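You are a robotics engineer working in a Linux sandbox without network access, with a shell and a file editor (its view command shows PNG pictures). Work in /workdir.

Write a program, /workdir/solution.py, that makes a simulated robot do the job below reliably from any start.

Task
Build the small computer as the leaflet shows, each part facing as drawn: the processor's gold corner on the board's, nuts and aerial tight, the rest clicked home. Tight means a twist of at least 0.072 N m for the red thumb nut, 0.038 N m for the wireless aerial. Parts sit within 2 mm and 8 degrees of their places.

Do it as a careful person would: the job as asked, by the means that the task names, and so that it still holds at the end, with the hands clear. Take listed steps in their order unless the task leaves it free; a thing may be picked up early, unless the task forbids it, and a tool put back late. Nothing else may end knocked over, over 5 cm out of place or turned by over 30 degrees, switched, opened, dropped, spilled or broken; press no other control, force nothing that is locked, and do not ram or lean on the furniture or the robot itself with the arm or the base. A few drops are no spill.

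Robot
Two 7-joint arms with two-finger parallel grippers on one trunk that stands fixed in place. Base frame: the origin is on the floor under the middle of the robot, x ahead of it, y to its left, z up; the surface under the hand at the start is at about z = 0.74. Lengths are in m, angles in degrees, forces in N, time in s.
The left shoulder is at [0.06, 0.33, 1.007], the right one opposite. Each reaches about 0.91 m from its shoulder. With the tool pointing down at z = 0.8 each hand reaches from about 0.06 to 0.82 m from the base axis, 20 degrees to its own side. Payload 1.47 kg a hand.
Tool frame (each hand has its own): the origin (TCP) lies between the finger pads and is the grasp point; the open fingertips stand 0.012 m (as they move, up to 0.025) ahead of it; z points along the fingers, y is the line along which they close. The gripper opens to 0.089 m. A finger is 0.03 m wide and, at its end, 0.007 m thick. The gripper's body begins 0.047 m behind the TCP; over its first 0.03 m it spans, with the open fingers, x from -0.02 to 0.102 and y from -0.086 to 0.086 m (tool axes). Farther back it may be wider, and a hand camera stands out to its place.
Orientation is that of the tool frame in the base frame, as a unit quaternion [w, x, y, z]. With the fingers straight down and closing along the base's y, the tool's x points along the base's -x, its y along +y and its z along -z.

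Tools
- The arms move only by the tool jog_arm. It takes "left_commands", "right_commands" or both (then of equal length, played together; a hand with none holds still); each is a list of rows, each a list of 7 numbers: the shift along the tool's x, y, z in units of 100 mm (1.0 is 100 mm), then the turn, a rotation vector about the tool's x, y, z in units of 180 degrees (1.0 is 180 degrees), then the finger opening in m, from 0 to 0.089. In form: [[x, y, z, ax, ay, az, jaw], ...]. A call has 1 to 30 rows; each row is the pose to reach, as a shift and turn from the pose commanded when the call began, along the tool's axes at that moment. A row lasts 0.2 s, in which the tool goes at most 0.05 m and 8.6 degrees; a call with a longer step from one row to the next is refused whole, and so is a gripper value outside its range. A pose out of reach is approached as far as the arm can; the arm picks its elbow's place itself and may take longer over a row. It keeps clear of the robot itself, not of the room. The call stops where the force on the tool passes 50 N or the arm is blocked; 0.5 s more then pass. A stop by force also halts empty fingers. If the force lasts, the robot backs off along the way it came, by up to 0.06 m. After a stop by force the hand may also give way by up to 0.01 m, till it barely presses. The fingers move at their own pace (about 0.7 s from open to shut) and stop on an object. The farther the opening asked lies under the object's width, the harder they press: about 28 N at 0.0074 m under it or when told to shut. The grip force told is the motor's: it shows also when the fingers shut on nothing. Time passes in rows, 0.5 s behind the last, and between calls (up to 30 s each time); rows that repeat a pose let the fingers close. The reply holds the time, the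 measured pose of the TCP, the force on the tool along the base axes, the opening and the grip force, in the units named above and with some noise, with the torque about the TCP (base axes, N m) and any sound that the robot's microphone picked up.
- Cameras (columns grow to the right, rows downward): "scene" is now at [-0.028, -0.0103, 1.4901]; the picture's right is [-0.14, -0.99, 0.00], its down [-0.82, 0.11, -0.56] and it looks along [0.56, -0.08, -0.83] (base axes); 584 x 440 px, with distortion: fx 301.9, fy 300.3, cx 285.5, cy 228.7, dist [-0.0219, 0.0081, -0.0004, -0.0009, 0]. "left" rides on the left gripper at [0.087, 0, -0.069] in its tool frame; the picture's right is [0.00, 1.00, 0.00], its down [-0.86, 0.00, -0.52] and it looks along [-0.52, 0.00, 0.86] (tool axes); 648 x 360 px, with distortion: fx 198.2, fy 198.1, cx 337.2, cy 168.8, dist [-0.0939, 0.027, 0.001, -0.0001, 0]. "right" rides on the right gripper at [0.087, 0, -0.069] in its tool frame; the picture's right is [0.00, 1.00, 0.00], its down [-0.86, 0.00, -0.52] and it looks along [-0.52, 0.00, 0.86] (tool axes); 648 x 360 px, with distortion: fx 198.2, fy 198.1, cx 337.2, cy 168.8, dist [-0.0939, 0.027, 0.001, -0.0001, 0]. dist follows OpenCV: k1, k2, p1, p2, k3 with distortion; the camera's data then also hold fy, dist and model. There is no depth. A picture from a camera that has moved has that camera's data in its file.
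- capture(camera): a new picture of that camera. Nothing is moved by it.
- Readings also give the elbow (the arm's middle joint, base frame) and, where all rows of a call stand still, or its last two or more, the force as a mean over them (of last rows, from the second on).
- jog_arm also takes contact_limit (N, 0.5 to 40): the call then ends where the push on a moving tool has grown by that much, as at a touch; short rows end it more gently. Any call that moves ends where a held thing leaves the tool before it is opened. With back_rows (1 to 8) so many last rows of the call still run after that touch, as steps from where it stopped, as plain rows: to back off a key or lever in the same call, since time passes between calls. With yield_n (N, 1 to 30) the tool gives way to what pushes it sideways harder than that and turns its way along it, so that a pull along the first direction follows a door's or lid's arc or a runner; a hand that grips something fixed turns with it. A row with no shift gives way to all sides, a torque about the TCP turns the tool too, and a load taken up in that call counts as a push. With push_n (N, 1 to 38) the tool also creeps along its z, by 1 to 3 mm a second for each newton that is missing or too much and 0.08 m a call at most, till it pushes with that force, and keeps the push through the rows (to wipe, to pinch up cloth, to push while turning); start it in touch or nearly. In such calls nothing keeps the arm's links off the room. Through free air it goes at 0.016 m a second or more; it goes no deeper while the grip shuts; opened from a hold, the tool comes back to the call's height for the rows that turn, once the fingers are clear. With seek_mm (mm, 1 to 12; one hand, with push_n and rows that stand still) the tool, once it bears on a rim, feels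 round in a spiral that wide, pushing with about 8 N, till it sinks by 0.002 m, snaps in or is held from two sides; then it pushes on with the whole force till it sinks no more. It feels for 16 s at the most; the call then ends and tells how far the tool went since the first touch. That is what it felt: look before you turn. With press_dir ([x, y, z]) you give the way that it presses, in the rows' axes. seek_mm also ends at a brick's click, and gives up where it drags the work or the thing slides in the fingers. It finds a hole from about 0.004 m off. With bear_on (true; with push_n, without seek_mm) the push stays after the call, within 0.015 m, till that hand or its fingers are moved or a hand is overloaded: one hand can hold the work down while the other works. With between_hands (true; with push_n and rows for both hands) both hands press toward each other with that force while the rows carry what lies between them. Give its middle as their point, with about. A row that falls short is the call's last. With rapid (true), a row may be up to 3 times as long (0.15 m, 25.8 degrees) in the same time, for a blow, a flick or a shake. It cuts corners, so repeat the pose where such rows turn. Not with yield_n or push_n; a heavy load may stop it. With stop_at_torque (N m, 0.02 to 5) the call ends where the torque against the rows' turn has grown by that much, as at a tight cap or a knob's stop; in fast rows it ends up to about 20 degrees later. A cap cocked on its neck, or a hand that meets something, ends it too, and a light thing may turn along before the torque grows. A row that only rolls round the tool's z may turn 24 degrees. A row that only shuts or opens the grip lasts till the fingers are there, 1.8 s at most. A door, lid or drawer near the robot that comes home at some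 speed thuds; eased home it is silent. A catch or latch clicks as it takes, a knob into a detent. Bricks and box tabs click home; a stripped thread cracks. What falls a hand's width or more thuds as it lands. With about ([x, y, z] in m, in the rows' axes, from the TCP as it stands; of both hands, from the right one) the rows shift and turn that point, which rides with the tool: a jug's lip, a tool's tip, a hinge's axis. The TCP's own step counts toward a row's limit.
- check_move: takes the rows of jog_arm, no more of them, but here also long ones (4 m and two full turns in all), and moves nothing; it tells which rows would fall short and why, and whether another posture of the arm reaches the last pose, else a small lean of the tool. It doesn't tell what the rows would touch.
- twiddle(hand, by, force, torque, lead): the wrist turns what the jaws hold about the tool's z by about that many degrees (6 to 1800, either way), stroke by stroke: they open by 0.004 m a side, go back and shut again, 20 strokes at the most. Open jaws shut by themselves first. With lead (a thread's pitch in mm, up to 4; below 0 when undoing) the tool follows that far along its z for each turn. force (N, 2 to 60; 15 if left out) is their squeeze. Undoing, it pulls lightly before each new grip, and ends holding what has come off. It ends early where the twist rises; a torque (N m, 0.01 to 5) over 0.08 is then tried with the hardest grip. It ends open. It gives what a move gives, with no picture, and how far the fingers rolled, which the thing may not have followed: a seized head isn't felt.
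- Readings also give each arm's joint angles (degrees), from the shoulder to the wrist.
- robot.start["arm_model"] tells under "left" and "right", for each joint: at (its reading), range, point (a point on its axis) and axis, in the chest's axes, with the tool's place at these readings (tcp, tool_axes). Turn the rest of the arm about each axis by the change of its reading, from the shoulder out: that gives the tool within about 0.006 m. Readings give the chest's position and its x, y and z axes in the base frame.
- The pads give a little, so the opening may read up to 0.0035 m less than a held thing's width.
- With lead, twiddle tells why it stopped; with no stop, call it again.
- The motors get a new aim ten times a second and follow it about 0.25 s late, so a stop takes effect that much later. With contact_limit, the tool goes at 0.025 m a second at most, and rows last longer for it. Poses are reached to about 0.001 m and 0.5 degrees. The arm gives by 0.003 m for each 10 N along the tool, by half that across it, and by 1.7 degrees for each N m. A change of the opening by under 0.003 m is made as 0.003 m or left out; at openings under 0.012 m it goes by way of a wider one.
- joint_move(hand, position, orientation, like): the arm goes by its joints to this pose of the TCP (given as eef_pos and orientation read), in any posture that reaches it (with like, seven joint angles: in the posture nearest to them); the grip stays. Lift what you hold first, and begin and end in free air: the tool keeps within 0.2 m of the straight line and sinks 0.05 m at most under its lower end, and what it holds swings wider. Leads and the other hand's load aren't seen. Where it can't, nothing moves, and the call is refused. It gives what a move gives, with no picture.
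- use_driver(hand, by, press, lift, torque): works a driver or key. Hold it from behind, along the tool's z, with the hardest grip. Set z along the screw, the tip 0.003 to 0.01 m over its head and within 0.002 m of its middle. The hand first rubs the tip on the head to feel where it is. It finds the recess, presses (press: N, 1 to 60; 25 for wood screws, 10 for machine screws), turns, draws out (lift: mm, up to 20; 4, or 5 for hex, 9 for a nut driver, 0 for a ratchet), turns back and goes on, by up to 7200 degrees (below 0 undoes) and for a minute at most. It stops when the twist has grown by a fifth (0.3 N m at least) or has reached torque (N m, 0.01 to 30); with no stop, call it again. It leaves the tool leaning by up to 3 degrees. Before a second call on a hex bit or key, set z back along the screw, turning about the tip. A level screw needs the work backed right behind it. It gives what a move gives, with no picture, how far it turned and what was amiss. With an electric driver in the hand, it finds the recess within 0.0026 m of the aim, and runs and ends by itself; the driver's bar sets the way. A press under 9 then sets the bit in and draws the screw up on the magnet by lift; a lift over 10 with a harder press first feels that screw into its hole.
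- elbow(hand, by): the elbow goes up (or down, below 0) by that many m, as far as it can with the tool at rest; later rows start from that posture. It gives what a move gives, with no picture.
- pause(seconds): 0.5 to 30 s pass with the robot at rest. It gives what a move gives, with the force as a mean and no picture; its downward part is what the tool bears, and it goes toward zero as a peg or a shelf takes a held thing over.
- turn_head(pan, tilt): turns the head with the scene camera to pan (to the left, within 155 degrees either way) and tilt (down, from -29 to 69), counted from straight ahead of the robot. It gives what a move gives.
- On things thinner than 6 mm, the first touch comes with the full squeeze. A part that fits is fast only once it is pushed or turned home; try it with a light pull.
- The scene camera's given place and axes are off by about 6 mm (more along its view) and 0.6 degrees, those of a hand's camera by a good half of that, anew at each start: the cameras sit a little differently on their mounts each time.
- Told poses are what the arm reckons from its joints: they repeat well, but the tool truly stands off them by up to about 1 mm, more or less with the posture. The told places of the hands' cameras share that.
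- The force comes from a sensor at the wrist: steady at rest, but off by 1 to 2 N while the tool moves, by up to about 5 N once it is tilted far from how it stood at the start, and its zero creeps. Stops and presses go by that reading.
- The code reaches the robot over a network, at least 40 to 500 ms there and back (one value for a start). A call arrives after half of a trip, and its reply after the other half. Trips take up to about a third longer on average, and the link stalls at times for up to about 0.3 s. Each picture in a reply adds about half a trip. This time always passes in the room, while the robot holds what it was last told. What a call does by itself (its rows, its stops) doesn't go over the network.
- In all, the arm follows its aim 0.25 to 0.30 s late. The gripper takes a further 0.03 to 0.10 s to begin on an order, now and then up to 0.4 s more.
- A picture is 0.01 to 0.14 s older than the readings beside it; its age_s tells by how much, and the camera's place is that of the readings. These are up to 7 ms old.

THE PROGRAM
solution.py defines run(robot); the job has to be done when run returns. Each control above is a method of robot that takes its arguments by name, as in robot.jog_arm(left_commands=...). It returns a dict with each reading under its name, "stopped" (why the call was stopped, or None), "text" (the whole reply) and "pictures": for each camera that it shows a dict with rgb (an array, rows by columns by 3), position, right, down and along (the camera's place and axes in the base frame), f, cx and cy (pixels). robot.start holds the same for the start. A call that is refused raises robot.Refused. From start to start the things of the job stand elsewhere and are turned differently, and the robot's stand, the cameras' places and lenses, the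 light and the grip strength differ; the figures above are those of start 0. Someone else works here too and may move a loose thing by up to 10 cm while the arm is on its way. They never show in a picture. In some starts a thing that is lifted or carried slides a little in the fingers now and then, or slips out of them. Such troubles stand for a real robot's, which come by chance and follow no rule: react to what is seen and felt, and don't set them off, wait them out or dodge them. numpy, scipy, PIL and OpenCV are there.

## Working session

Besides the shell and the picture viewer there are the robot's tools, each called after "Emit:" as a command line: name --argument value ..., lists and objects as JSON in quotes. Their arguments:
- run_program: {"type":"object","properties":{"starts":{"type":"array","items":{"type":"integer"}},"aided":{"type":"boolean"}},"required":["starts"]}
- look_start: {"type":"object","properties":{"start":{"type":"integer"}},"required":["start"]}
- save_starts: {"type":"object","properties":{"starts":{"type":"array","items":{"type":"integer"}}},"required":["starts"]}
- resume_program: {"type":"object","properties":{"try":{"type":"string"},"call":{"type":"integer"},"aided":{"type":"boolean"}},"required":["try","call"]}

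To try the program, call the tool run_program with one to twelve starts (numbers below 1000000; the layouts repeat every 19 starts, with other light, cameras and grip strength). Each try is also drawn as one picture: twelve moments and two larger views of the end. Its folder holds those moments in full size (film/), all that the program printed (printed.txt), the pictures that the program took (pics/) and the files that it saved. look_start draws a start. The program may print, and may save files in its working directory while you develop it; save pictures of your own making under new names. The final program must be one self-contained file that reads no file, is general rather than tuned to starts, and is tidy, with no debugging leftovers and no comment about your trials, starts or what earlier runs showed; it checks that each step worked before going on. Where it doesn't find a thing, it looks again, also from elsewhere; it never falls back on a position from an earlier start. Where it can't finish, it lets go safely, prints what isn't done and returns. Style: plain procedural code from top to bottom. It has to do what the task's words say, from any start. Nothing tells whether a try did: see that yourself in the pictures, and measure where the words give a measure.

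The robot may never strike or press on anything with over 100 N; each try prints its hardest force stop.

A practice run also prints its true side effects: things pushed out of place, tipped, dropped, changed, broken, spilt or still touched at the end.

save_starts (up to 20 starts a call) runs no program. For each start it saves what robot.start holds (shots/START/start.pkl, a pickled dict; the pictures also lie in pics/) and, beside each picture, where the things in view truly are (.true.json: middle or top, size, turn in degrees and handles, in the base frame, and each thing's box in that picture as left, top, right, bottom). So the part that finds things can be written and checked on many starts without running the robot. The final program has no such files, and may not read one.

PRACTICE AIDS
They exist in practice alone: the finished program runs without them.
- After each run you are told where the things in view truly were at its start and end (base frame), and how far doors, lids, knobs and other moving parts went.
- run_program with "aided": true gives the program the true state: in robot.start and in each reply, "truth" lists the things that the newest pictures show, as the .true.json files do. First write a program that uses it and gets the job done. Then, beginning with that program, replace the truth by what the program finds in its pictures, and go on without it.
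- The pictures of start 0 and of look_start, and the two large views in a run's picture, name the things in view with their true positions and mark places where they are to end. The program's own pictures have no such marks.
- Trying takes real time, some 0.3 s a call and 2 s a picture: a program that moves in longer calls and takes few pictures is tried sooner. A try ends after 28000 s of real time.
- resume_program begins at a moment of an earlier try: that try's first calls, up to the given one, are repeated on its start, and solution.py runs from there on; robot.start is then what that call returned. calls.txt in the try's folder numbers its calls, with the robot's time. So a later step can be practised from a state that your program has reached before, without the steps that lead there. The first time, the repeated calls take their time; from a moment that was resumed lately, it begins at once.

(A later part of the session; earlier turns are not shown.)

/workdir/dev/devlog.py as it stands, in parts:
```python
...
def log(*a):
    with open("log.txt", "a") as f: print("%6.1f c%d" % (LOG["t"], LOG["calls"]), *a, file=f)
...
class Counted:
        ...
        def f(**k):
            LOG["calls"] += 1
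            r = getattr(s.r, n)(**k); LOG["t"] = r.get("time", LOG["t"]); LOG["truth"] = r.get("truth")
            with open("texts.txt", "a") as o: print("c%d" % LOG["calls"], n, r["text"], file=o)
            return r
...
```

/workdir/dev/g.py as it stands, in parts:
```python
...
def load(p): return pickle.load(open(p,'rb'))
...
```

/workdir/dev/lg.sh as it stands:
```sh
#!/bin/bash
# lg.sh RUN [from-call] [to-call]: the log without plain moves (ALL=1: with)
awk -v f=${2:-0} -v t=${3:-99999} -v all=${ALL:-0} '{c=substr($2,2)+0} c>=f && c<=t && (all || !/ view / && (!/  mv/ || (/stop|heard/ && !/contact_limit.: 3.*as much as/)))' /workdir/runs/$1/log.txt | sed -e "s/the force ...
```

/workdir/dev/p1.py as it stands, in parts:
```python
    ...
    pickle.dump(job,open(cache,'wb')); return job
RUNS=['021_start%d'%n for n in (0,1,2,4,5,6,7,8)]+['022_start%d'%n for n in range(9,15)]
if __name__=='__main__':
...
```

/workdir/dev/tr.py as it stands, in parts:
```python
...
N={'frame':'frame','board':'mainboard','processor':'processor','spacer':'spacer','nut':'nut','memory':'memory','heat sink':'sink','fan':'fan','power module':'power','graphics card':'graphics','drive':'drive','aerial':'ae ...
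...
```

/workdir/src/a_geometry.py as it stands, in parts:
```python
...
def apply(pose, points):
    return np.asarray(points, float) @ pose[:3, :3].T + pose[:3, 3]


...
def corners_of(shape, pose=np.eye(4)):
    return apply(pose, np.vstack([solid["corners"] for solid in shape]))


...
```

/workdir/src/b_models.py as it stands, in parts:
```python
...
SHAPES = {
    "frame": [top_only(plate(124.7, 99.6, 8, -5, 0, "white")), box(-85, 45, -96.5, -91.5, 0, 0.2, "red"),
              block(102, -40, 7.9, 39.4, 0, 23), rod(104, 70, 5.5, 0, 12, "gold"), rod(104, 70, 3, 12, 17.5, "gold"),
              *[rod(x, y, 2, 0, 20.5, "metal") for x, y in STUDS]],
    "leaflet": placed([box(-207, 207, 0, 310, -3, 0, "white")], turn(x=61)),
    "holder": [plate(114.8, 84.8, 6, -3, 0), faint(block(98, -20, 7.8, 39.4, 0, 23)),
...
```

```bash
cd /workdir && W=170 dev/lg.sh 024_start4 389 530 | grep -v " cand \| mv \| lowered" | head -70; grep -h " load " runs/024_start*/log.txt | sed -e 's/^ *[0-9.]* c[0-9]* load //; s/  */ /g; s/\[ /[/g; s/ \]/]/g; s/\(\.[0-9]\)[0-9]\+\([] ]\)/\1\2/g' | sort | cut -c1-125
```

```text
c389 group frame [0.1 0.0 0.2 -0.0 -0.0 -0.0] e0.85
c389 seated fan [0.0 0.0 -0.1 1.4 -0.0 0.2] e0.6 c0.86
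c389 MARK step 12 memory
c389 plan memory 1 right cost 6.7 3.8 13.8 [-269.9 0.0 0.0] [0. -0. 39.7] fits
c395 group holder [0.4 -0.1 0.4 -0.1 -0.1 -0.0] e0.80
c397 closed memory 1 4.1 3.8 [-0.1 -0.2 0.3 -0.2 0.2 -0.0] [-0.6 1.4 -0.0]
c402 load memory 1 [0.1 -0.2 -0.2 -0.0 0.0 -0.0] e0.1 [1.2 -0.4 -7.5 0.0 11.7 -0.2] edges 0.3 4.1000000000000005
c402 group frame [-0.0 0.0 0.2 -0.0 0.0 -0.] e0.82
c405 fed [-3.4 -0.3 -12.6 -0. 1.5 -0.0] [-1.4 0.7 -4.1] [-0.1 0.2 0.0]
c409 load memory 1 [0.2 -0.1 -0.1 0.0 -0.1 -0.2] e0.2 [-6.5 0.4 -0.9 0.1 11.7 0.3] edges 0.7 4.1000000000000005
c409 group frame [0.1 0.0 0.3 0.0 0.0 0.0] e0.90
c412 fed [-14. 0.3 -14.7 0.1 7.4 0.4] [-1.9 0.6 -3.9] [-0.1 0.2 0.0]
c415 fed [-14.5 0.3 -15.7 -0.0 5.5 0.4] [-1.4 2.2 -4.5] [-0.1 0.2 0.0]
c418 fed [-13.9 0.2 -15.7 0.1 5.0 0.3] [-1.7 0.7 -3.9] [-0.0 0.2 0.0]
c421 fed [-13.6 0.0 -15.9 0.2 4.5 0.6] [-1.9 0.6 -3.9] [-0.0 0.3 0.0]
c424 fed [-13.7 -0.0 -15.9 0.1 4.5 0.7] [-2.2 1.0 -3.8] [-0.0 0.2 0.0]
c427 fed [-14.5 0.2 -16.3 0.1 3.1 0.5] [-0.3 -0.1 -2.6] [-0.0 0.2 -0.]
c430 fed [-15.5 0.1 -16.4 -0.0 2.8 0.6] [-1.0 0.6 -4.3] [-0.0 0.2 0.0]
c433 fed [-16.7 -0.2 -16.8 -0.1 1.6 0.8] [-0.4 1.6 -3.0] [-0.1 0.2 0.0]
c436 fed [-17.7 -0.1 -17.1 -0.0 0.9 0.4] [-0.4 1.6 -3.2] [-0.1 0.2 0.0]
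c439 fed [-18.5 -0.4 -17.5 0.1 0.7 0.6] [-0.8 2.2 -4.5] [-0.1 0.3 0.0]
c442 fed [-19.0 -0.6 -17.2 0.0 0.8 0.6] [-0.7 1.8 -4.6] [-0.1 0.3 0.0]
c443 put down memory 1 cost 2.8 [453.4 -419.8 783.1] [-180. 0. 0.]
c446 LOST memory 1
c448 untwisted [-35.8, -36.4, 0.5, 133.8, 0.2, 82.5, -35.5]
c458 sighted memory 1 25 3.6 [414.3 -439.3 742.1] tilt 91
c466 sighted memory 1 25 3.6 [414.4 -439.2 742.2] tilt 91
c466 plan memory 1 right cost 21.8 68 78.0 [-274.5 0.0 0.1] [-0. -16.9 14.6] handover
c467 check right hand would fall short: row 7, 8, 9 (row 7: joint 7 at its end (1 is at the shoulder); short by 0.0 m and 52.0 degrees; another posture of the arm reaches
c467 plan memory 1 right cost 28.6 30 40.0 [-184.5 -1.1 0.0] [-32.4 -22.6 15.] handover
c471 fit memory 1 [0.0 0.0 0.0 0. 0.0 -0.0] e0.9 c0.89
c473 closed memory 1 18.0 30 [-0.0 0.1 0.5 -0.0 0.0 -0.1] [-1.9 -1.3 -4.8]
c474 MISSED memory 1 [-0.0 0.1 0.5 -0.0 0.0 -0.1]
c484 sighted memory 1 25 3.6 [415.6 -442.8 742.4] tilt 91
c484 plan memory 1 right cost 36.6 68 78.0 [-271.2 0. 0.2] [0. -16.7 2.5] handover
c488 fit memory 1 [0.0 0.5 -0.1 0. 0. 0.1] e0.7 c0.90
c490 closed memory 1 67.7 68 [0.4 0.1 0.7 0.1 0.0 -0.2] [-0.5 1.1 -1.6]
c496 load memory 1 [0.7 -0.0 -0.5 -0.0 -0.7 0.0] e0.9 [1.3 -0.0 -1.1 -0.0 -0.4 0.0] edges 0.9 67.7
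c498 meeting [-1.7 0.3 -4.0 0.1 0. 0.3] 0.6161232070203724
c500 closed memory 1 4.1 3.8 [0.3 -0.2 -0.5 -0.0 0.0 -0.2] [-1.3 1.0 2.2]
c507 load memory 1 [0.1 -0.1 -0.1 -0.0 0.0 -0.0] e0.0 [5.1 -0.3 -7.4 -0.0 -3.8 -0.1] edges 0.2 4.1000000000000005
c507 group frame [-0.2 0.1 0.4 -0.0 -0.0 0.0] e0.85
c510 fed [3.0 0.4 -8.7 -0.0 -0.6 0.0] [0.3 -0.6 -4.9] [-0.0 -0.1 -0.]
c514 load memory 1 [-0.2 -0.0 -0.2 -0.0 0.1 0.0] e0.1 [-2.1 0.0 -0.0 -0.0 7.8 0.1] edges 0.1 4.1000000000000005
c514 group frame [-0.1 -0.1 0.3 -0.0 0.0 0.0] e0.86
c517 fed [1.4 -0.1 -13.7 0.0 -0.2 0.0] [-0.5 -0.2 -4.9] [0.0 -0.1 0.]
c521 fed [2.5 0.2 -8.3 -0.1 -0.2 0.0] [1.6 -0.3 -7.7] [-0.0 -0.1 -0.0]
c524 home True True [3.3 -0.2 -6.2 -0.1 -0.1 0.0] [-10.1 -6.0 -37.2]
c530 group frame [0.4 0.1 0.4 -0.0 -0.1 0.0] e0.87
c530 seated memory 1 [0.0 0.8 -0.0 -1.4 -0.0 -0.5] e0.4 c0.32
c530 MARK step 13 memory
c530 plan memory 2 right cost 6.1 3.8 13.8 [-270.0 -0.1 0.1] [0. -0. 39.7] fits
aerial [-0.1 0.1 -0.0 -0.1 0.1 0.] edges 0.8 [-3.9 0.1 0.0 -0.2 4.3 0.] edges 0.8 9.1
aerial [0.1 0.2 0.5 -0.1 -0.0 -0.] edges 0.8 [-3.1 0.2 0. -0.1 3.9 0.0] edges 0.9 9.4
aerial [0.2 -0.2 0.4 0.1 0.0 -0.0] edges 0.6 [-2.3 -0.2 -0.1 0.1 3.4 -0.0] edges 0.6 9.299999999999999
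board [0.1 0.1 0.1 0.1 0.0 0.] edges 0.8 [0.1 0.1 0.1 0.1 0.0 0.] edges 0.8 31.2
board [0.2 0.2 -0.0 0.0 -0.1 -0.0] edges 0.8 [0.2 0.2 -0.0 0.0 -0.1 -0.0] edges 0.8 31.4
board [0.3 0.2 0.5 0.2 -0.1 -0.1] edges 0.7 [0.3 0.2 0.5 0.2 -0.1 -0.1] edges 0.7 31.2
board [0.5 -0.4 0.1 0.6 -1.8 -0.1] edges 0.3 [-0.2 0.2 6.1 0.5 6.0 -0.0] edges 0.2 31.3
drive [-0.5 0.1 0.2 -0.0 -0.2 -0.1] edges 0.8 [0.4 0.1 5.4 0.0 -4.4 -0.1] edges 0.8 6.7
drive [0.1 -0.2 -2.2 -0.0 -0.3 -0.1] edges 0.7 [5.0 -0.2 7.2 -0.0 -6.9 -0.1] edges 0.5 6.7
drive [0.1 0.2 0.3 -0.0 0.0 0.0] edges 0.2 [0.8 0.2 -5.9 0.1 12.6 0.0] edges 0.2 6.7
drive [0.5 0.1 -0.4 -0.0 -0.2 0.0] edges 0.1 [6.3 0.0 -4.1 -0.2 12.6 0.0] edges 0.2 6.8
drive [0.5 0.4 0.0 -0.3 -0.3 0.3] edges 0.1 [2.2 -0.1 -7.0 0.2 12.2 -0.1] edges 0.2 6.7
drive [1. -0.1 0.5 0.4 4.0 -0.1] edges 0.4 [-2.0 -0.2 -4.9 0.2 -10.7 -0.1] edges 0.4 6.7
drive [1.0 0.5 -0.0 -0.1 0.1 0.3] edges 0.1 [4.5 0.2 -7.5 0.1 12.4 0.1] edges 0.1 6.7
drive [1.7 0.1 0.5 -0.3 3.0 0.1] edges 0.2 [3.2 -0.0 -7.4 0.0 11.5 -0.0] edges 0.1 6.7
drive [2.0 -0.0 -0.6 -0.1 3.2 -0.0] edges 0.2 [6.1 0.1 -7.2 0.1 11.9 0.0] edges 0.2 6.7
drive [2.2 0.3 0.7 -0.0 4.5 0.0] edges 0.2 [-2.4 0.1 -7.2 0.1 11.6 0.0] edges 0.2 6.7
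drive [2.5 -0.0 2.6 0.0 4.7 -0.0] edges 0.2 [5.1 -0.0 -2.0 0.2 12.0 -0.0] edges 0.2 6.7
fan [-0.1 -0.0 0.3 -0.0 -1.6 -0.0] edges 0.7 [-1.5 0.1 2.4 0.0 -4.8 0.0] edges 0.7 49.9
fan [-0.2 -0.0 0.7 -0.0 -0.9 -0.0] edges 0.7 [-0.2 -0.0 0.6 -0. -0.9 -0.0] edges 0.7 49.9
fan [-0.5 -0.2 3.9 -0.0 0.1 0.0] edges 0.8 [-0.8 -0.2 4.2 -0.0 -0.2 0.0] edges 0.8 49.9
fan [-0.7 0.1 1.1 0.0 -0.3 -0.0] edges 0.8 [-0.7 0.1 1.1 0.0 -0.2 -0.0] edges 0.8 50.0
graphics card [-0.0 -0.2 0.4 0.0 -0.9 0.1] edges 0.6 [-0.0 -0.2 0.4 0.0 -0.9 0.1] edges 0.6 65.9
graphics card [-0.1 0.1 -0.1 0.1 -0.1 -0.0] edges 0.7 [-0.1 0.1 -0.1 0.1 -0.1 -0.0] edges 0.7 12.8
graphics card [0.2 -0.2 0.8 -0.0 0.3 0.0] edges 0.4 [0.2 -0.2 0.8 -0.0 0.3 0.0] edges 0.4 65.9
graphics card [0.3 0.3 -1.1 0.0 -0.3 -0.0] edges 0.6 [0.3 0.3 -1.1 0.0 -0.3 -0.0] edges 0.6 12.8
graphics card [0.5 -0.0 0.0 -0.0 -0.4 0.1] edges 0.6 [0.2 -0.1 0.9 -0.0 -0.2 0.2] edges 0.6 13.0
graphics card [0.5 0.1 -0.9 -0.0 0.0 0.1] edges 0.6 [0.5 0.1 -0.9 -0.0 0.1 0.1] edges 0.6 65.9
heat sink [-0.1 -0.0 -0.1 -0.0 -0.6 -0.0] edges 0.5 [-0.1 -0.0 -0.2 -0.0 -0.7 -0.0] edges 0.6 54.1
heat sink [-0.1 0.4 0.4 -0.0 -0.4 0.0] edges 0.5 [-1.6 -0.2 3.2 0.0 1.1 0.1] edges 0.5 54.0
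heat sink [-0.7 -0.4 0.3 0.0 -0.6 0.1] edges 0.6 [1.5 0.2 -1.6 -0.0 0.6 0.] edges 0.5 54.0
heat sink [-1.2 -0.2 1.7 0.1 -0.6 -0.1] edges 0.6 [-1.2 -0.2 1.8 0.0 -0.4 -0.1] edges 0.6 54.1
heat sink [-1.6 -0.1 0.8 0.1 -0.7 -0.0] edges 0.5 [-1.8 -0.0 1.0 0.1 -0.8 -0.0] edges 0.5 54.1
heat sink [0.0 -0.0 -0.0 0.0 -0.2 0.1] edges 0.6 [0.0 -0.0 -0.0 0.0 -0.2 0.1] edges 0.6 54.1
memory 1 [-0.2 -0.0 -0.2 -0.0 0.1 0.0] edges 0.1 [-2.1 0.0 -0.0 -0.0 7.8 0.1] edges 0.1 4.1000000000000005
memory 1 [0.0 0.0 -0.1 -0.0 0.0 0.1] edges 0.3 [2.0 -0.0 -7.2 -0.0 -12.0 0.2] edges 0.3 4.0
memory 1 [0.1 -0.0 0. -0.0 0.0 -0.0] edges 0.2 [6.4 0.1 -6.6 0.0 -11.7 -0.0] edges 0.3 4.0
memory 1 [0.1 -0.1 -0.1 -0.0 0.0 -0.0] edges 0.0 [5.1 -0.3 -7.4 -0.0 -3.8 -0.1] edges 0.2 4.1000000000000005
memory 1 [0.1 -0.2 -0.2 -0.0 0.0 -0.0] edges 0.1 [1.2 -0.4 -7.5 0.0 11.7 -0.2] edges 0.3 4.1000000000000005
memory 1 [0.2 -0.1 -0.1 0.0 -0.1 -0.2] edges 0.2 [-6.5 0.4 -0.9 0.1 11.7 0.3] edges 0.7 4.1000000000000005
memory 1 [0.2 -0.3 0.1 0.0 0.7 -0.1] edges 0.1 [-0.7 -0.1 -5.6 0. 12.3 0.0] edges 0.2 3.8
memory 1 [0.4 -0.2 0.2 0.0 0.3 -0.0] edges 0.2 [-6. -0.1 -4.1 -0.0 11.8 0.1] edges 0.3 3.8
memory 1 [0.7 -0.0 -0.5 -0.0 -0.7 0.0] edges 0.9 [1.3 -0.0 -1.1 -0.0 -0.4 0.0] edges 0.9 67.7
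memory 2 [0.0 0.1 -0.1 0.0 0.0 0.1] edges 0.4 [-5.7 0.1 -5.9 -0.0 -3.7 0.1] edges 0.4 4.0
memory 2 [0.0 0.1 -0.2 -0. 0. 0.1] edges 0.4 [-5.7 0.0 -2.0 -0.0 -11.8 0.1] edges 0.4 4.0
memory 2 [0.1 -0.3 -0.0 -0.0 0.4 -0.0] edges 0.1 [-5.9 -0.1 -6.0 0.0 11.8 0.] edges 0.2 3.8
memory 2 [0.2 -0.3 -0.1 -0.0 0.0 -0.1] edges 0.1 [6.5 -0.2 -5. -0.0 12.1 -0.2] edges 0.3 4.1000000000000005
memory 2 [0.2 0.0 0.1 0.0 0.3 0.0] edges 0.4 [4.1 -0.0 -7.0 -0.0 -11.9 0.1] edges 0.3 4.0
memory 2 [0.5 -0.2 0.0 -0.0 -0.1 -0.1] edges 0.2 [2.5 -0.0 -4.8 -0.0 -0.4 -0.1] edges 0.2 4.1000000000000005
nut 1 [-0.6 0.0 0.0 -0. 0.0 0.] edges 0.9 [-0.8 0.0 0.0 -0. 3.1 0.] edges 0.9 14.8
nut 1 [-0.8 0.0 0.8 -0. 0.4 -0.] edges 0.9 [-2.8 0.0 2.8 -0.0 3.2 -0.] edges 0.9 15.6
nut 1 [-0.9 0.0 0.5 -0. 0.4 -0.] edges 0.9 [-2.1 0.0 1.9 -0. 0.2 -0.] edges 0.9 16.0
nut 1 [-1.0 0.0 0.3 -0. 0.1 -0.] edges 0.9 [-1.2 0.0 0.3 -0. 3.4 -0.] edges 0.9 16.0
nut 2 [-0.4 0.0 0.3 0. 0.1 -0.] edges 0.9 [-1.0 0.0 1.0 0. 0.0 -0.] edges 0.9 14.7
nut 2 [-0.5 0.0 -0.0 0. -0.1 -0.] edges 0.9 [-0.1 0.0 -0.7 0. 3.3 -0.] edges 0.9 14.7
nut 2 [-0.5 0.0 0.2 -0. -0.0 -0.] edges 0.9 [-0.6 0.0 0.4 -0. -3.1 -0.] edges 0.9 15.8
nut 2 [-0.6 0.1 0.4 -0.0 0.0 -0.] edges 0.8 [-2.8 0.0 2.7 -0. 0.0 0.] edges 0.9 14.9
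nut 3 [-0.5 0.0 0.1 0. 0.2 -0.] edges 0.9 [-0.6 0.0 0.3 0. -3.0 -0.] edges 0.9 14.8
nut 3 [-0.5 0.1 0.5 -0. 0.5 -0.] edges 0.9 [-1.2 0.1 1.2 -0. 0.4 -0.] edges 0.9 15.7
nut 3 [-0.6 0.0 0.5 0. 0.3 0.] edges 0.9 [-1.2 0.0 1.3 0. 0.2 0.] edges 0.9 16.0
nut 3 [-0.7 0.0 0.4 -0. 0.1 -0.] edges 0.9 [-2.7 0.0 2.6 -0. -0.2 -0.] edges 0.9 14.9
nut 4 [-0.4 0.0 0.2 -0. 0.2 0.] edges 0.9 [-1.0 0.0 0.8 -0. 0.1 0.] edges 0.9 15.7
nut 4 [-0.5 0.0 0.7 -0. 0.4 -0.] edges 0.9 [-1.7 0.0 1.8 -0. 3.2 -0.] edges 0.9 16.1
nut 4 [-0.7 0.0 0.1 -0. 0.2 0.] edges 0.9 [-1.5 0.0 0.8 -0. 3.1 0.] edges 0.9 15.8
nut 4 [-0.8 0.0 0.0 -0. 0.2 0.] edges 0.9 [-1.2 0.0 0.4 -0. 0.2 0.] edges 0.9 14.7
nut 4 [-0.8 0.1 0.3 -0. 0.2 0.] edges 0.9 [-0.7 0.1 -0.0 -0. 6.9 0.] edges 0.8 14.7
nut 4 [-1.0 -0.0 -1. 0. 0.1 -0.] edges 0.1 [-6.0 -0.0 1.0 0. -11.9 -0.] edges 0.6 14.7
power module [-0.0 0.0 -0.1 -0.0 -0.5 0.0] edges 0.6 [0.3 0.0 0.1 0. -3.8 0.0] edges 0.6 8.3
power module [-0.6 -0.1 -0.0 0.1 -0.5 -0.1] edges 0.6 [1.8 0.0 -3.8 0.1 -3.5 -0.0] edges 0.5 8.3
power module [0.3 -0.3 -0.3 -0.1 -0.4 -0.0] edges 0.4 [2.9 -0.0 -5.1 -0.0 -0.8 0.0] edges 0.4 8.3
power module [0.7 -0.3 0.0 0.0 0.2 -0.0] edges 0.6 [3.2 -0.3 1.7 0.0 -11.7 -0.0] edges 0.5 8.3
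processor [-0.3 -0.2 0.2 -0.0 -1.5 0.1] edges 0.8 [-0.6 -0.2 0.5 -0.0 -2.0 0.1] edges 0.8 37.8
processor [-0.6 0.1 0.5 0.0 -0.9 -0.0] edges 0.8 [-6.5 -0.0 2.1 0.0 9.4 0.0] edges 0.8 37.400000000000006
processor [-0.9 0.2 0.4 0.0 0.3 -0.0] edges 0.7 [-5.9 0.1 2.0 0.0 8.9 -0.0] edges 0.7 37.699999999999996
processor [-1.1 0.1 0.6 0.0 0.9 -0.1] edges 0.8 [-6.0 0.1 1.5 0.0 11.3 -0.0] edges 0.8 37.6
spacer 1 [-0.3 0.0 0.3 -0. -0.2 -0.] edges 0.9 [-0.3 0.0 0.3 -0. -0.2 -0.] edges 0.9 13.0
spacer 1 [-0.4 0.0 0.8 -0. -0.5 -0.] edges 0.9 [-3.1 0.0 3.2 -0. 3.8 0.] edges 0.8 12.7
spacer 1 [-0.5 0.0 0.5 -0. -0.5 0.] edges 0.9 [-3.1 0.0 3.0 -0. 3.8 0.] edges 0.9 12.8
spacer 1 [-0.8 0.0 0.5 -0. -0.5 0.] edges 0.9 [-4.0 0.0 3.1 -0. 7.8 0.] edges 0.9 12.8
spacer 2 [-0.2 0.0 0.8 -0. -0.4 -0.] edges 0.9 [-2.9 0.0 3.1 -0. 7.9 -0.] edges 0.9 12.8
spacer 2 [-0.5 0. 0.2 -0. -0.3 -0.] edges 0.9 [-0.1 0.0 0.1 -0. -4.1 -0.] edges 0.9 13.0
spacer 2 [-0.5 0.0 0.7 -0. -0.4 -0.] edges 0.9 [-2.9 0.0 2.9 -0. 3.9 0.] edges 0.9 12.8
spacer 2 [-0.6 0.0 0.7 -0. -0.5 0.] edges 0.9 [-2.9 0.0 3.1 -0. -0.0 0.] edges 0.9 12.5
spacer 3 [-0.3 0. 0.7 -0. -0.4 0.] edges 0.9 [-3.8 0.0 3.8 -0. 7.9 0.] edges 0.9 12.8
spacer 3 [-0.4 0. 0.9 0. -0.5 0.] edges 0.9 [-4.0 0.0 4.0 -0. 7.8 -0.] edges 0.9 12.7
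spacer 3 [-0.7 0.0 0.0 -0. -0.2 0.] edges 0.8 [-2.0 0.0 0.9 -0. 3.9 0.] edges 0.8 12.200000000000001
spacer 3 [-0.7 0.0 0.5 -0. -0.5 -0.] edges 0.9 [-3.8 0.0 2.8 -0. 11.8 -0.] edges 0.9 12.8
spacer 4 [-0.4 0.0 0.2 -0. -0.2 -0.] edges 0.8 [-0.0 0.0 0.1 -0. -4.0 -0.] edges 0.9 12.200000000000001
spacer 4 [-0.5 0.0 0.4 -0. -0.4 -0.] edges 0.9 [-2.0 0.0 2.0 -0. -0.0 -0.] edges 0.8 12.200000000000001
spacer 4 [-0.5 0.0 0.5 -0. -0.5 0.] edges 0.9 [-3.1 0.0 3.0 -0.0 3.8 0.] edges 0.9 12.8
spacer 4 [-0.8 0.0 0.3 -0. -0.4 0.] edges 0.8 [-0.2 0.0 0.2 -0.0 -8.2 -0.] edges 0.8 12.0
```

```bash
cd /workdir && cat > dev/steps.sh <<'EOF'
#!/bin/bash
# steps.sh RUN...: calls per step and notable events
for r in "$@"; do echo -n "$r: "; awk '{c=substr($2,2)+0} /MARK step/{if(n!="")printf "%s@%d:%d%s ", n, s, c-s, ev; n=substr($6,1,2); s=c; ev=""} / LOST /{ev=ev"L"} / MISSED /{ev=ev"M"} / put down /{ev=ev"P"} / sighted /{ev=ev"s"} / check /{ev=ev"c"} / pressed /{ev=ev"p"} / fed /{ev=ev"f"} /fell short/{ev=ev"F"} END{printf "%s@%d:%d%s\n", n, s, c-s, ev}' /workdir/runs/$r/log.txt | sed -E 's/([0-9])f( |$)/\1\2/g'; done
EOF
chmod +x dev/steps.sh; dev/steps.sh 024_start{1,4,5,7}; cat dev/slips.py | head -30
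```

```text
024_start1: sp@42:17 sp@59:18 sp@77:17 sp@94:20 bo@114:15 nu@129:54Ps nu@183:26 nu@209:27 nu@236:26 pr@262:17 he@279:48ffffffff fa@327:28 me@355:24 me@379:84Lssssssssscfff gr@463:37 po@500:22 ae@522:24 dr@546:24
024_start4: sp@44:71LsPsf sp@115:18 sp@133:17 sp@150:17 bo@167:16 nu@183:25 nu@208:60ssss nu@268:26 nu@294:26 pr@320:18 he@338:22 fa@360:29 me@389:141ffffffffffffPLsscMsfff me@530:171ffffffffffffPscccccssssssMsM
024_start5: sp@42:17 sp@59:17 sp@76:17 sp@93:19 bo@112:16 nu@128:25 nu@153:24 nu@177:23 nu@200:185PsPs pr@385:19 he@404:38ffff fa@442:28 me@470:32ff me@502:23 gr@525:33 po@558:36fff ae@594:23 dr@617:338ffffffffffffPsffffffffffffPsLsPsffpsssssssssssssssssssssf
024_start7: sp@42:18 sp@60:17 sp@77:20 sp@97:16 bo@113:18cf nu@131:28 nu@159:25 nu@184:23 nu@207:25 pr@232:29s he@261:53Psf fa@314:29 me@343:23 me@366:25 gr@391:40 po@431:25 ae@456:26 dr@482:23
import sys,glob,pickle,numpy as np
from tr import *
for r in sys.argv[1:]:
    print('==',r); out=[]
    for f in sorted(glob.glob('/workdir/runs/%s/snap_*'%r)):
        d=pickle.load(open(f,'rb'))
        if d['holds'] and d['truth']:
            name=d['holds']; k=name.rstrip(' 1234'); p=d['pose']@d['load']; c=corners_of(SHAPES[k]); m=apply(p,(c.min(0)+c.max(0))/2)
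            ts=[t for t in d['truth'] if N[k] in t['name']]
            if not ts: out.append('%s %s -'%(f[-30:].split('snap_')[1][:3],name)); continue
            t=min(ts,key=lambda t:np.linalg.norm(1000*np.array(t['centre'])-m))
            e=(1000*np.array(t['centre'])-m)@d['pose'][:3,:3]
            out.append('%s %s %s %s t%s'%(f.split('snap_')[1][:3],name[:6],str(e).replace('  ',' '),'' if k in ROUND else '%.0f'%wrap(t['yaw']-heading(p),180),t['tilt']))
    print('; '.join(out))
```

```bash
cd /workdir/dev && python3 - <<'EOF'
import sys,glob,pickle,numpy as np
from tr import *
for r in ['024_start%d'%n for n in (1,4,5,7)]+['021_start%d'%n for n in (0,2,6,7,8)]:
    out=[]; last=None
    for f in sorted(glob.glob('/workdir/runs/%s/snap_*'%r)):
        d=pickle.load(open(f,'rb'))
        if d['holds'] and d['truth'] and last!=(d['holds'],d['cam']):
            name=d['holds']; k=name.rstrip(' 1234'); p=d['pose']@d['load']; c=corners_of(SHAPES[k]); m=apply(p,(c.min(0)+c.max(0))/2)
            ts=[t for t in d['truth'] if N[k] in t['name']]
            if not ts: out.append('%s %s -'%(f[-30:].split('snap_')[1][:3],name[:3])); continue
            t=min(ts,key=lambda t:np.linalg.norm(1000*np.array(t['centre'])-m))
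            e=(1000*np.array(t['centre'])-m)@d['pose'][:3,:3]
            if np.linalg.norm(e)>2 or (t['tilt']>2 and k!='graphics card'): out.append('%s %s %s t%s'%(f.split('snap_')[1][:3],name[:6],str(e).replace('  ',' '),t['tilt']))
        last=(d['holds'],d['cam'])
    print(r,'; '.join(out))
EOF
cd ..; W=150 dev/lg.sh 024_start1 279 327 | grep -v " cand \| mv \| lowered" ; W=150 dev/lg.sh 024_start5 200 440 | grep -v " cand \| lowered" | awk 'NR<28'
```

```text
024_start1 082 memory [ 1.8 -0.6 0.9] t1; 088 graphi [-1.  0.7 1.8] t0
024_start4 029 spacer [0.1 0.2 0. ] t180; 091 memory [ 0.4 -0.2 -0.1] t44; 097 memory [0.4 0.1 3.2] t0
024_start5 066 fan [0.6 0.9 3.7] t1; 085 aer -; 088 dri -; 089 dri -; 095 dri -; 096 dri -; 107 dri -; 109 dri -; 119 dri -; 120 dri -; 155 dri -
024_start7 031 board [-0.1 0.8 5.8] t4; 071 gra -; 073 gra -; 079 aer -; 082 dri -
021_start0 070 aer -; 073 dri -
021_start2 025 spacer [ 2.3 -0.1 -2.2] t0; 062 graphi [-0.4 -0.3 5.4] t45; 064 graphi [1. 1.6 2.3] t0; 070 aer -; 073 dri -
021_start6 064 gra -; 066 gra -; 072 aer -; 075 dri -
021_start7 
021_start8 
c279 group frame [0.2 0.1 0.2 0.3 -0.3 0.1] e0.71
c279 seated processor [-0.1 0.2 -0.0 0.3 -0.7 -0.3] e0.8 c0.86
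c279 MARK step 10 heat sink
c279 plan heat sink right cost 2.8 54 64.0 [-156.4 -0.0 -0.] [-0. -0. 36.6] fits
c284 fit heat sink [-1.3 0.1 0.1 -0.0 0.0 0.0] e0.7 c0.66
c286 closed heat sink 54.1 54 [-0.6 -0.4 -0.0 -0.1 -0.0 0.2] [1.1 -0.8 -0.5]
c291 load heat sink [-1.6 -0.1 0.8 0.1 -0.7 -0.0] e0.5 [-1.8 -0.0 1.0 0.1 -0.8 -0.0] edges 0.5 54.1
c291 group frame [0.0 0.7 0.6 0.1 -0.2 0.0] e0.74
c294 fed [0.3 0.5 -6.8 -0.0 0.1 0.0] [-0.0 0.6 -2.6] [0.2 -0.1 -0.0]
c298 load heat sink [0.0 -0.0 -0.0 0.0 -0.2 0.1] e0.6 [0.0 -0.0 -0.0 0.0 -0.2 0.1] edges 0.6 54.1
c298 group frame [0.2 0.3 0.4 0.1 -0.2 -0.] e0.77
c301 fed [0.4 0.7 -7.0 -0.0 0.0 0.0] [0.3 0.1 -2.4] [0.0 -0.2 -0.]
c304 fed [2.4 0.1 -7.0 0.1 0.0 0.0] [0.0 0.1 -2.5] [0.0 -0.1 -0.0]
c307 fed [-0.3 0.6 -6.7 0.0 -0.0 0.0] [0.1 0.7 -4.2] [0.2 -0.1 -0.0]
c310 fed [1.7 2.5 -6.9 0.1 0.0 0.0] [0.2 0.2 -2.7] [0.0 -0.1 -0.0]
c313 fed [-0.3 -0.7 -6.7 0.0 0.1 0.0] [1.5 0.2 -1.5] [0.1 -0.0 0.0]
c316 fed [3.6 0.8 -6.8 0.1 0.0 0.0] [1.4 1.0 -1.1] [0.1 -0.0 0.]
c318 fed [-2.9 -0.3 -0.7 0.0 -0.0 0.0] [1.4 0.1 0.1] [0.1 -0.0 -0.0]
c321 home True True [-0.5 -0.3 7.9 -0.2 0.1 0.0] [-10.7 -5.7 -36.4]
c327 group frame [0.1 -0.0 0.7 -0.1 -0.2 -0.0] e0.78
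c327 seated heat sink [0.8 -1.7 -0.6 -0.7 -0.5 0.5] e0.7 c0.65
c327 MARK step 11 fan
c327 plan fan right cost 5.4 50 60.0 [-93.0 0. -0.] [0. -0. 24.8] fits
c200 group frame [1.4 -1.6 0.1 -0.0 -0. -1.] e0.81
c200 seated nut 3 [0.2 0.4 -0.4 -0.2 0.1 0.] e0.8 c1.00
c200 MARK step 8 nut
c200 plan nut 4 left cost 1.2 16 26.0 [180. 0. -0.] [0. -0. 27.6] fits
c205 fit nut 4 [0.1 0.4 -0.0 -0. -0. -0.] e0.9 c0.96
c207 closed nut 4 15.7 16 [0.6 -0.0 -0.4 0.2 0.1 0.1] [-0. 0.1 -0.]
c212 load nut 4 [-0.4 0.0 0.2 -0. 0.2 0.] e0.9 [-1.0 0.0 0.8 -0. 0.1 0.] edges 0.9 15.7
c212 group frame [-0.0 0.2 0.4 0.0 -0.0 0.] e0.77
c217 pulled [-1.7 -0.0 -1.0 0.1 -0.1 -0.2] [0.2 0.3 0.5]
c218 pulled [-0.4 0.0 -3.1 0.1 -0.1 -0.3] [-0.1 0.0 0.6]
c224 load nut 4 [-1.0 -0.0 -1. 0. 0.1 -0.] e0.1 [-6.0 -0.0 1.0 0. -11.9 -0.] edges 0.6 14.7
c224 group frame [4.8 -4.2 0.5 0.0 -0.0 0.4] e0.77
c229 pulled [-0.1 0.4 -0.9 -0.0 0.0 -0.2] [-0.1 -0.2 0.3]
c230 pulled [-0.5 0.3 -2.9 -0.0 0.0 -0.2] [0.0 -0.3 0.3]
c237 pulled [-0.5 0.3 -0.9 -0. -0. -0.] [-0.1 -0.2 0.3]
c238 pulled [-0.5 0.4 -3.0 -0. -0. -0.] [0.3 -0.3 0.3]
c245 pulled [-0.3 0.5 -0.9 -0.1 0.0 0.0] [0.0 -0.4 0.4]
c246 pulled [-0.4 0.8 -2.8 0. -0. -0.] [0.1 -0.4 0.5]
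c253 pulled [-0.2 0.5 -0.9 0.0 0.1 -0.2] [-0.0 -0.3 0.5]
c254 pulled [-0.6 0.3 -3.0 0.0 0.0 -0.2] [-0.1 -0.3 0.6]
c261 pulled [-0.1 0.3 -1.0 -0.0 0.0 -0.2] [-0.0 -0.3 0.3]
c262 pulled [-0.4 0.5 -3.2 -0.0 0.0 -0.2] [0.1 -0.2 0.5]
c269 pulled [-0.4 0.3 -1.3 0.0 -0.1 -0.2] [0.2 0.1 0.2]
c270 pulled [-0.6 0.5 -2.9 0.0 -0.1 -0.2] [0.2 0.0 0.4]
c277 pulled [-0.0 1.5 -0.4 -0.1 -0.1 -0.1] [0.0 -0.1 -0.8]
c278 pulled [-0.4 1.7 -1.8 -0.1 -0.1 -0.1] [-0.0 -0.2 -0.0]
c285 pulled [-0.7 0.1 -0.9 0.1 -0.0 -0.2] [-0.2 -0.5 0.3]
```

```bash
cd /workdir && ALL=1 W=170 dev/lg.sh 024_start5 211 232; W=150 dev/lg.sh 024_start5 286 385 | grep -v " cand \| lowered\|pulled"; cd dev; python3 tr.py 024_start5 42 43 44 45 46
```

```text
c211 mv l [468.4 -9.2 814.1] err [0.3 0.2 -0.2 0.0 -0.0 0.1] F [-0.1 -0.0 0.2] w 15.7 {contact_limit: 8} 
c212 view 43 left
c212 load nut 4 [-0.4 0.0 0.2 -0. 0.2 0.] e0.9 [-1.0 0.0 0.8 -0. 0.1 0.] edges 0.9 15.7
c212 group frame [-0.0 0.2 0.4 0.0 -0.0 0.] e0.77
c213 mv l [468.4 -9.4 803.3] err [0.5 0.1 -0.2 0.0 0.0 0.1] F [-0.0 0.5 -0.] w 15.7 {contact_limit: 4} 
c214 mv l [468.4 -9.4 792.2] err [0.4 0.2 -4.9 0.0 0.0 0.1] F [0. 0. 0.4] w 15.7 {contact_limit: 3} {stopped: in row 8 (left hand): contact}
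c214 lowered [0.4 0.2 -1.9 0.0 0.0 0.1] [0. 0. 0.4]
c215 mv l [468.6 -9.3 797.3] err [0.2 0.7 4.9 -0.0 -0.1 -0.0] F [-0.8 0.4 -3.3] w 14.7 {push_n: 3} 
c216 mv l [468.5 -9.6 791.4] err [2.2 1.4 -1.1 -0.3 0.1 0.1] F [2.6 3.7 -3.5] w 14.7 {push_n: 3} 
c217 mv l [465.9 -9.9 794.1] err [-1.7 -0.0 0.4 0.1 -0.1 -0.2] F [0.2 0.3 0.5] w 14.7 
c217 pulled [-1.7 -0.0 -1.0 0.1 -0.1 -0.2] [0.2 0.3 0.5]
c218 mv l [465.9 -9.9 795.6] err [-0.4 0.0 -0.1 0.1 -0.1 -0.3] F [-0.1 0.0 0.6] w 14.7 
c218 pulled [-0.4 0.0 -3.1 0.1 -0.1 -0.3] [-0.1 0.0 0.6]
c219 mv l [468.1 -9.4 796.4] err [0.4 -0.4 0.4 -0.0 -0.2 0.2] F [0.0 -0.8 0.1] w 14.7 
c220 mv l [468.6 -9.3 796.6] err [-0.8 0.0 -0.1 0.0 0.0 0.0] F [0.1 0.1 0.6] w 14.7 
c221 mv l [468.5 -9.6 817.4] err [-0.4 -0.5 0.4 0.0 0.0 0.0] F [0.2 0.2 0.6] w 14.7 
c222 mv l [468.4 -9.4 817.4] err [0.5 -0.2 0.1 0.0 0.0 -0.3] F [0.2 0.0 0.4] w 14.7 
c223 mv l [468.4 -9.4 814.3] err [0.5 -0.2 0.0 0.0 0.0 -0.3] F [0.1 0.1 0.4] w 14.7 {contact_limit: 8} 
c224 view 44 left
c224 load nut 4 [-1.0 -0.0 -1. 0. 0.1 -0.] e0.1 [-6.0 -0.0 1.0 0. -11.9 -0.] edges 0.6 14.7
c224 group frame [4.8 -4.2 0.5 0.0 -0.0 0.4] e0.77
c225 mv l [465.4 -2.4 805.4] err [-0.0 0.7 0.0 -0.2 -0.3 0.0] F [-0.1 0.3 0.3] w 14.7 {contact_limit: 4} 
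c226 mv l [465.4 -2.4 794.3] err [-0.0 0.0 -0.5 -0.0 0.0 0.1] F [0.4 -0.3 -2.1] w 14.7 {contact_limit: 3} 
c226 lowered [-0.6 0.0 2.3 -0.0 0.0 0.1] [0.4 -0.3 -2.1]
c227 mv l [465.4 -2.4 794.2] err [0.6 1.8 -0.6 -0.2 0.2 0.3] F [2.3 2.1 -1.8] w 14.7 {push_n: 3} 
c228 mv l [464.5 -3.7 794.] err [-1.7 -0.2 -0.1 0.1 -0.1 -0.1] F [-0.7 -0.3 -2.9] w 14.7 {push_n: 3} 
c229 mv l [466. -2.8 795.9] err [0.1 0.3 0.5 -0.0 0.0 -0.2] F [-0.1 -0.2 0.3] w 14.7 
c229 pulled [-0.1 0.4 -0.9 -0.0 0.0 -0.2] [-0.1 -0.2 0.3]
c230 mv l [466. -2.8 797.4] err [0.0 0.1 0.0 -0.0 0.0 -0.2] F [0.0 -0.3 0.3] w 14.7 
c230 pulled [-0.5 0.3 -2.9 -0.0 0.0 -0.2] [0.0 -0.3 0.3]
c231 mv l [465.6 -2.5 798.2] err [0.0 -1.1 0.1 0.0 0.1 -0.0] F [-0.1 0.1 0.3] w 14.7 
c232 mv l [465.4 -2.4 798.4] err [0.5 0.0 0.3 0.2 -0.1 -0.0] F [-0.4 0.7 0.3] w 14.7 
c313 put down nut 4 cost 1.8 [571.9 88.8 769.2] [150. -5. -8.6]
c317 mv l [572. 88.8 765.3] err [0.6 -0.2 -1.9 -0.1 0.1 0.0] F [0.2 0.0 0.2] w 14.4 {contact_limit: 2.5} {stopped: in row 10 (left hand): contact}
c332 sighted nut 4 25 3.1 [572.7 86.7 747.7] tilt 47
c332 plan nut 4 left cost 16.3 16 26.0 [158.7 0. -0.] [-0.8 6.6 26.6] set down
c337 fit nut 4 [0.2 -0.2 -0.0 -0. -0. -0.6] e0.8 c1.00
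c339 closed nut 4 14.7 16 [-0.0 0.1 -0.1 0.2 -0.1 0.0] [0.3 -0.3 0.7]
c341 put down nut 4 cost 2.1 [571.2 89.3 768.9] [150. -12.5 -21.6]
c345 mv l [571.2 89.3 765.] err [2.0 -0.4 -3.5 -0.1 -0.2 -0.] F [0.0 0.2 1.1] w 14.7 {contact_limit: 2.5} {stopped: in row 10 (left hand): contact}
c360 sighted nut 4 25 3.3 [567.9 91.3 746.5] tilt 2
c360 plan nut 4 left cost 0.5 16 26.0 [148.0 0. 0.] [-0. 0. 27.6] fits
c365 fit nut 4 [0.0 -0.2 -0.0 -0. 0. -0.] e0.8 c0.97
c367 closed nut 4 14.7 16 [0.1 -0.2 -0.2 -0.2 0.0 0.0] [0.1 -0.1 0.3]
c372 load nut 4 [-0.8 0.1 0.3 -0. 0.2 0.] e0.9 [-0.7 0.1 -0.0 -0. 6.9 0.] edges 0.8 14.7
c372 group frame [0.4 -2.2 0.5 0.0 -0.0 0.7] e0.75
c379 mv l [464.5 -1.1 797.9] err [0. 0. 0. 0. 0. 0.] F [0.1 0.2 0.7] w 24.0 twiddle stop {fingers rolled: 990.0, strokes: 7}
c380 mv l [465.1 -0.9 797.] err [0. 0. 0. 0. 0. -0.] F [-0.2 0.4 0.3] w 24.0 twiddle stop {fingers rolled: 900.0, strokes: 6}
c381 mv l [464.9 -1.3 796.7] err [-0. 0. 0. 0. 0. -0.] F [-0.2 0.2 0.3] w 24.0 twiddle stop {stopped: t at the wrist rose to the torque asked for, fin
c382 mv l [464.9 -1.2 796.6] err [-0. -0. 0. -0. -0. -0.] F [-0.1 0.2 0.3] w 24.0 twiddle stop {stopped: t at the wrist rose to the torque asked for, 
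c382 home False True [-0.9 0.3 -1.1 -0.8 0.5 -151.9] [-0.1 0.2 0.3]
c385 group frame [-0.1 -0.0 0.1 -0.1 -0.1 0.0] e0.83
c385 seated nut 4 [-0.1 0.6 -0.2 0.1 0.0 0.] e0.8 c0.99
c385 MARK step 9 processor
c385 plan processor right cost 7.3 37.6 47.6 [-89.0 -0. -0.] [-0. 0. 22.3] fits
42 | left | [482.6 392.4 798.9] | w | 0.0272 | frame: true [373.  69. 757.] d [ 0.  -1.  -4.1] yaw 179.0 (179) tilt 0
43 | left | [468.7  -9.  814.3] | w | 0.0157 | nut 4: true [469.  -8. 794.] d [-0.   0.4  0.5] yaw 159.0 (59) tilt 1 | frame: true [373.  69. 757.] d [ 0.  -1.  -4.1] yaw 179.0 (179) tilt 0
44 | left | [468.5  -8.8 814.3] | w | 0.0147 | nut 4: true [469.  -8. 801.] d [0.2 0.2 7.5] yaw -159.0 (59) tilt 57 | frame: true [368.  73. 757.] d [-5.   3.3 -4.4] yaw 179.0 (179) tilt 0
45 | left | [570.2  90.5 801.1] | w | 0.0883 | frame: true [368.  76. 757.] d [-0.3  1.9 -4.5] yaw -180.0 (179) tilt 0
46 | left | [570.4  89.7 800.9] | w | 0.0883 | frame: true [368.  76. 757.] d [-0.3  1.9 -4.5] yaw -180.0 (179) tilt 0
```

```bash
cd /workdir && for r in 024_start{1,4,5,7} 021_start{0,2,6,8}; do awk '/MARK step/{n=$6; k=0} / lowered | fed /{ if(k<2){gsub(/[\[\]]/," "); s[n]=s[n] sprintf(" %s%.1f/%.1f",substr($3,1,1),$6,$12)}; k++} END{for(n in s) print n, s[n]}' runs/$r/log.txt; done | sort -s -k1,1 | awk '{k=$1; $1=""; s[k]=s[k] " |" $0} END{for(k in s) print k, substr(s[k],1,520)}'
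```

```text
processor  | l-5.9/-0.0 | l-5.4/-0.2 | l-4.9/-0.6 | l-4.6/-0.7
spacer  | l0.4/-0.3 f0.4/-0.3 l0.2/-0.5 f0.2/-0.5 l0.0/-0.3 f0.0/-0.3 l-20.0/-0.2 f-13.5/0.0 | l-0.0/-0.1 f-0.0/-0.1 l-0.4/-0.6 f-0.4/-0.6 l0.3/-0.5 f0.3/-0.5 l-20.2/0.1 f-14.5/0.0 | l0.6/-0.4 f0.6/-0.4 l0.1/-0.5 f0.1/-0.5 l-0.2/-0.2 f-0.2/-0.2 l0.3/-0.3 f0.3/-0.3 | l0.1/-0.7 f0.1/-0.7 l0.4/-0.3 f0.4/-0.3 l-19.6/-0.1 f-11.7/-0.1 l0.3/-0.5 f0.3/-0.5 | f0.2/-2.6 f1.4/0.2 f0.1/-1.8 f0.1/-2.0 | f-0.0/-1.8 f0.5/-0.3 f1.0/-0.5 f0.3/-0.5 | f0.2/-0.2 f0.3/-2.3 f-0.1/-0.8 f-0.1/-0.5 | f-12.5/0.2 f0.3/-0.2 f-0.2/-1.8 f-0.1/-0.5
heat  | l-6.8/-0.2 f-6.8/-2.6 | l-7.1/1.0 f-1.8/-2.3 | l-6.6/-0.6 f-6.3/-9.8 | l-6.2/1.2 f-1.3/0.3 | f-0.8/-7.0 | f-8.1/-2.9 f-1.4/-0.5 | f-8.3/-2.9 f-8.5/-2.8 | f-30.6/0.1 f-22.2/0.1
fan  | l-1.7/-0.4 f-1.7/-0.4 | l-3.8/0.1 f-1.7/-4.2 | l-0.9/-0.7 f-0.9/-0.7 | l-4.9/-0.1 f-2.2/-3.8 | f-1.4/-0.0 | f-1.6/-4.6 | f-0.8/-1.3
nut  | l-3.8/-0.1 l-4.2/-0.2 l-3.4/0.2 l-2.8/0.3 | l-4.1/-0.3 l-3.7/0.4 l-3.5/-0.3 l-3.9/0.3 | l-4.0/-0.5 l-5.4/-0.4 l-3.8/0.9 l-1.9/0.4 l2.4/-2.1 | l-3.6/-0.5 l-4.5/0.3 l-4.1/-0.2 l-3.8/-0.2 | f-3.6/0.5 f-3.9/0.1 f-4.2/3.0 f-4.6/0.3 f-4.7/2.9 f-4.4/-0.8 f-5.0/3.0 | f-2.9/-0.5 f-3.5/-0.3 f-3.7/1.4 f-3.9/-0.5 f-3.4/1.5 | f-4.2/-0.2 f-4.4/-0.2 f-4.1/0.1 f-4.2/2.5 | f-3.8/2.6 f-3.7/2.5 f-4.1/-0.2 f-4.0/1.9
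board  | l-3.6/2.8 f-3.6/2.8 | l-5.5/2.5 f-0.2/-0.0 | l-1.6/2.5 f-1.6/2.5 | l-3.8/0.6 f-3.8/0.6 | f0.0/2.3 | f-6.7/-1.6 f-0.8/2.2 | f-0.8/2.5 | f-0.4/2.8
drive  | l-16.9/0.7 f-16.9/0.7 | l-20.0/-0.5 f-20.0/-3.0 | l-1.2/-0.0 f-1.2/-0.0 | f-2.4/0.1 | f-2.1/-1.2 | f-12.0/1.0
power  | l-6.7/0.5 f-6.7/0.5 | l-8.8/-0.8 f-8.8/-8.2 | l-7.1/0.6 f-7.1/0.6 | f-6.0/-3.9 | f-7.0/0.4 | f-9.9/-2.7 f-7.5/0.9
graphics  | l-8.5/1.3 f-2.5/-2.4 | l-5.5/0.6 f-5.5/0.6 | l-6.1/1.0 f-1.1/-5.2 | f-1.5/0.3 | f-1.6/-4.4 | f-0.5/0.7
memory  | l-4.7/0.2 f-2.1/-4.8 l-6.4/0.3 f-6.2/-2.8 | l-12.7/-0.1 f-12.7/-4.1 l-13.1/-1.1 f-13.0/-3.6 | l-2.8/-0.1 f-2.6/-9.6 l-2.0/-0.3 f-2.0/-0.3 | l-0.8/-0.4 f-0.8/-0.4 l-0.9/-0.2 f-0.9/-0.2 | f-0.9/-0.2 f-0.8/0.0 | f-0.2/-2.6 f-0.3/-0.8 | f-1.9/-0.4 f-1.6/0.2
aerial  | l-2.1/-0.1 | l-2.5/-0.5 | l-3.0/-0.0 | f-2.7/-0.3 | f-6.5/-0.8 | f-3.1/-0.1 f-3.4/-0.6
```

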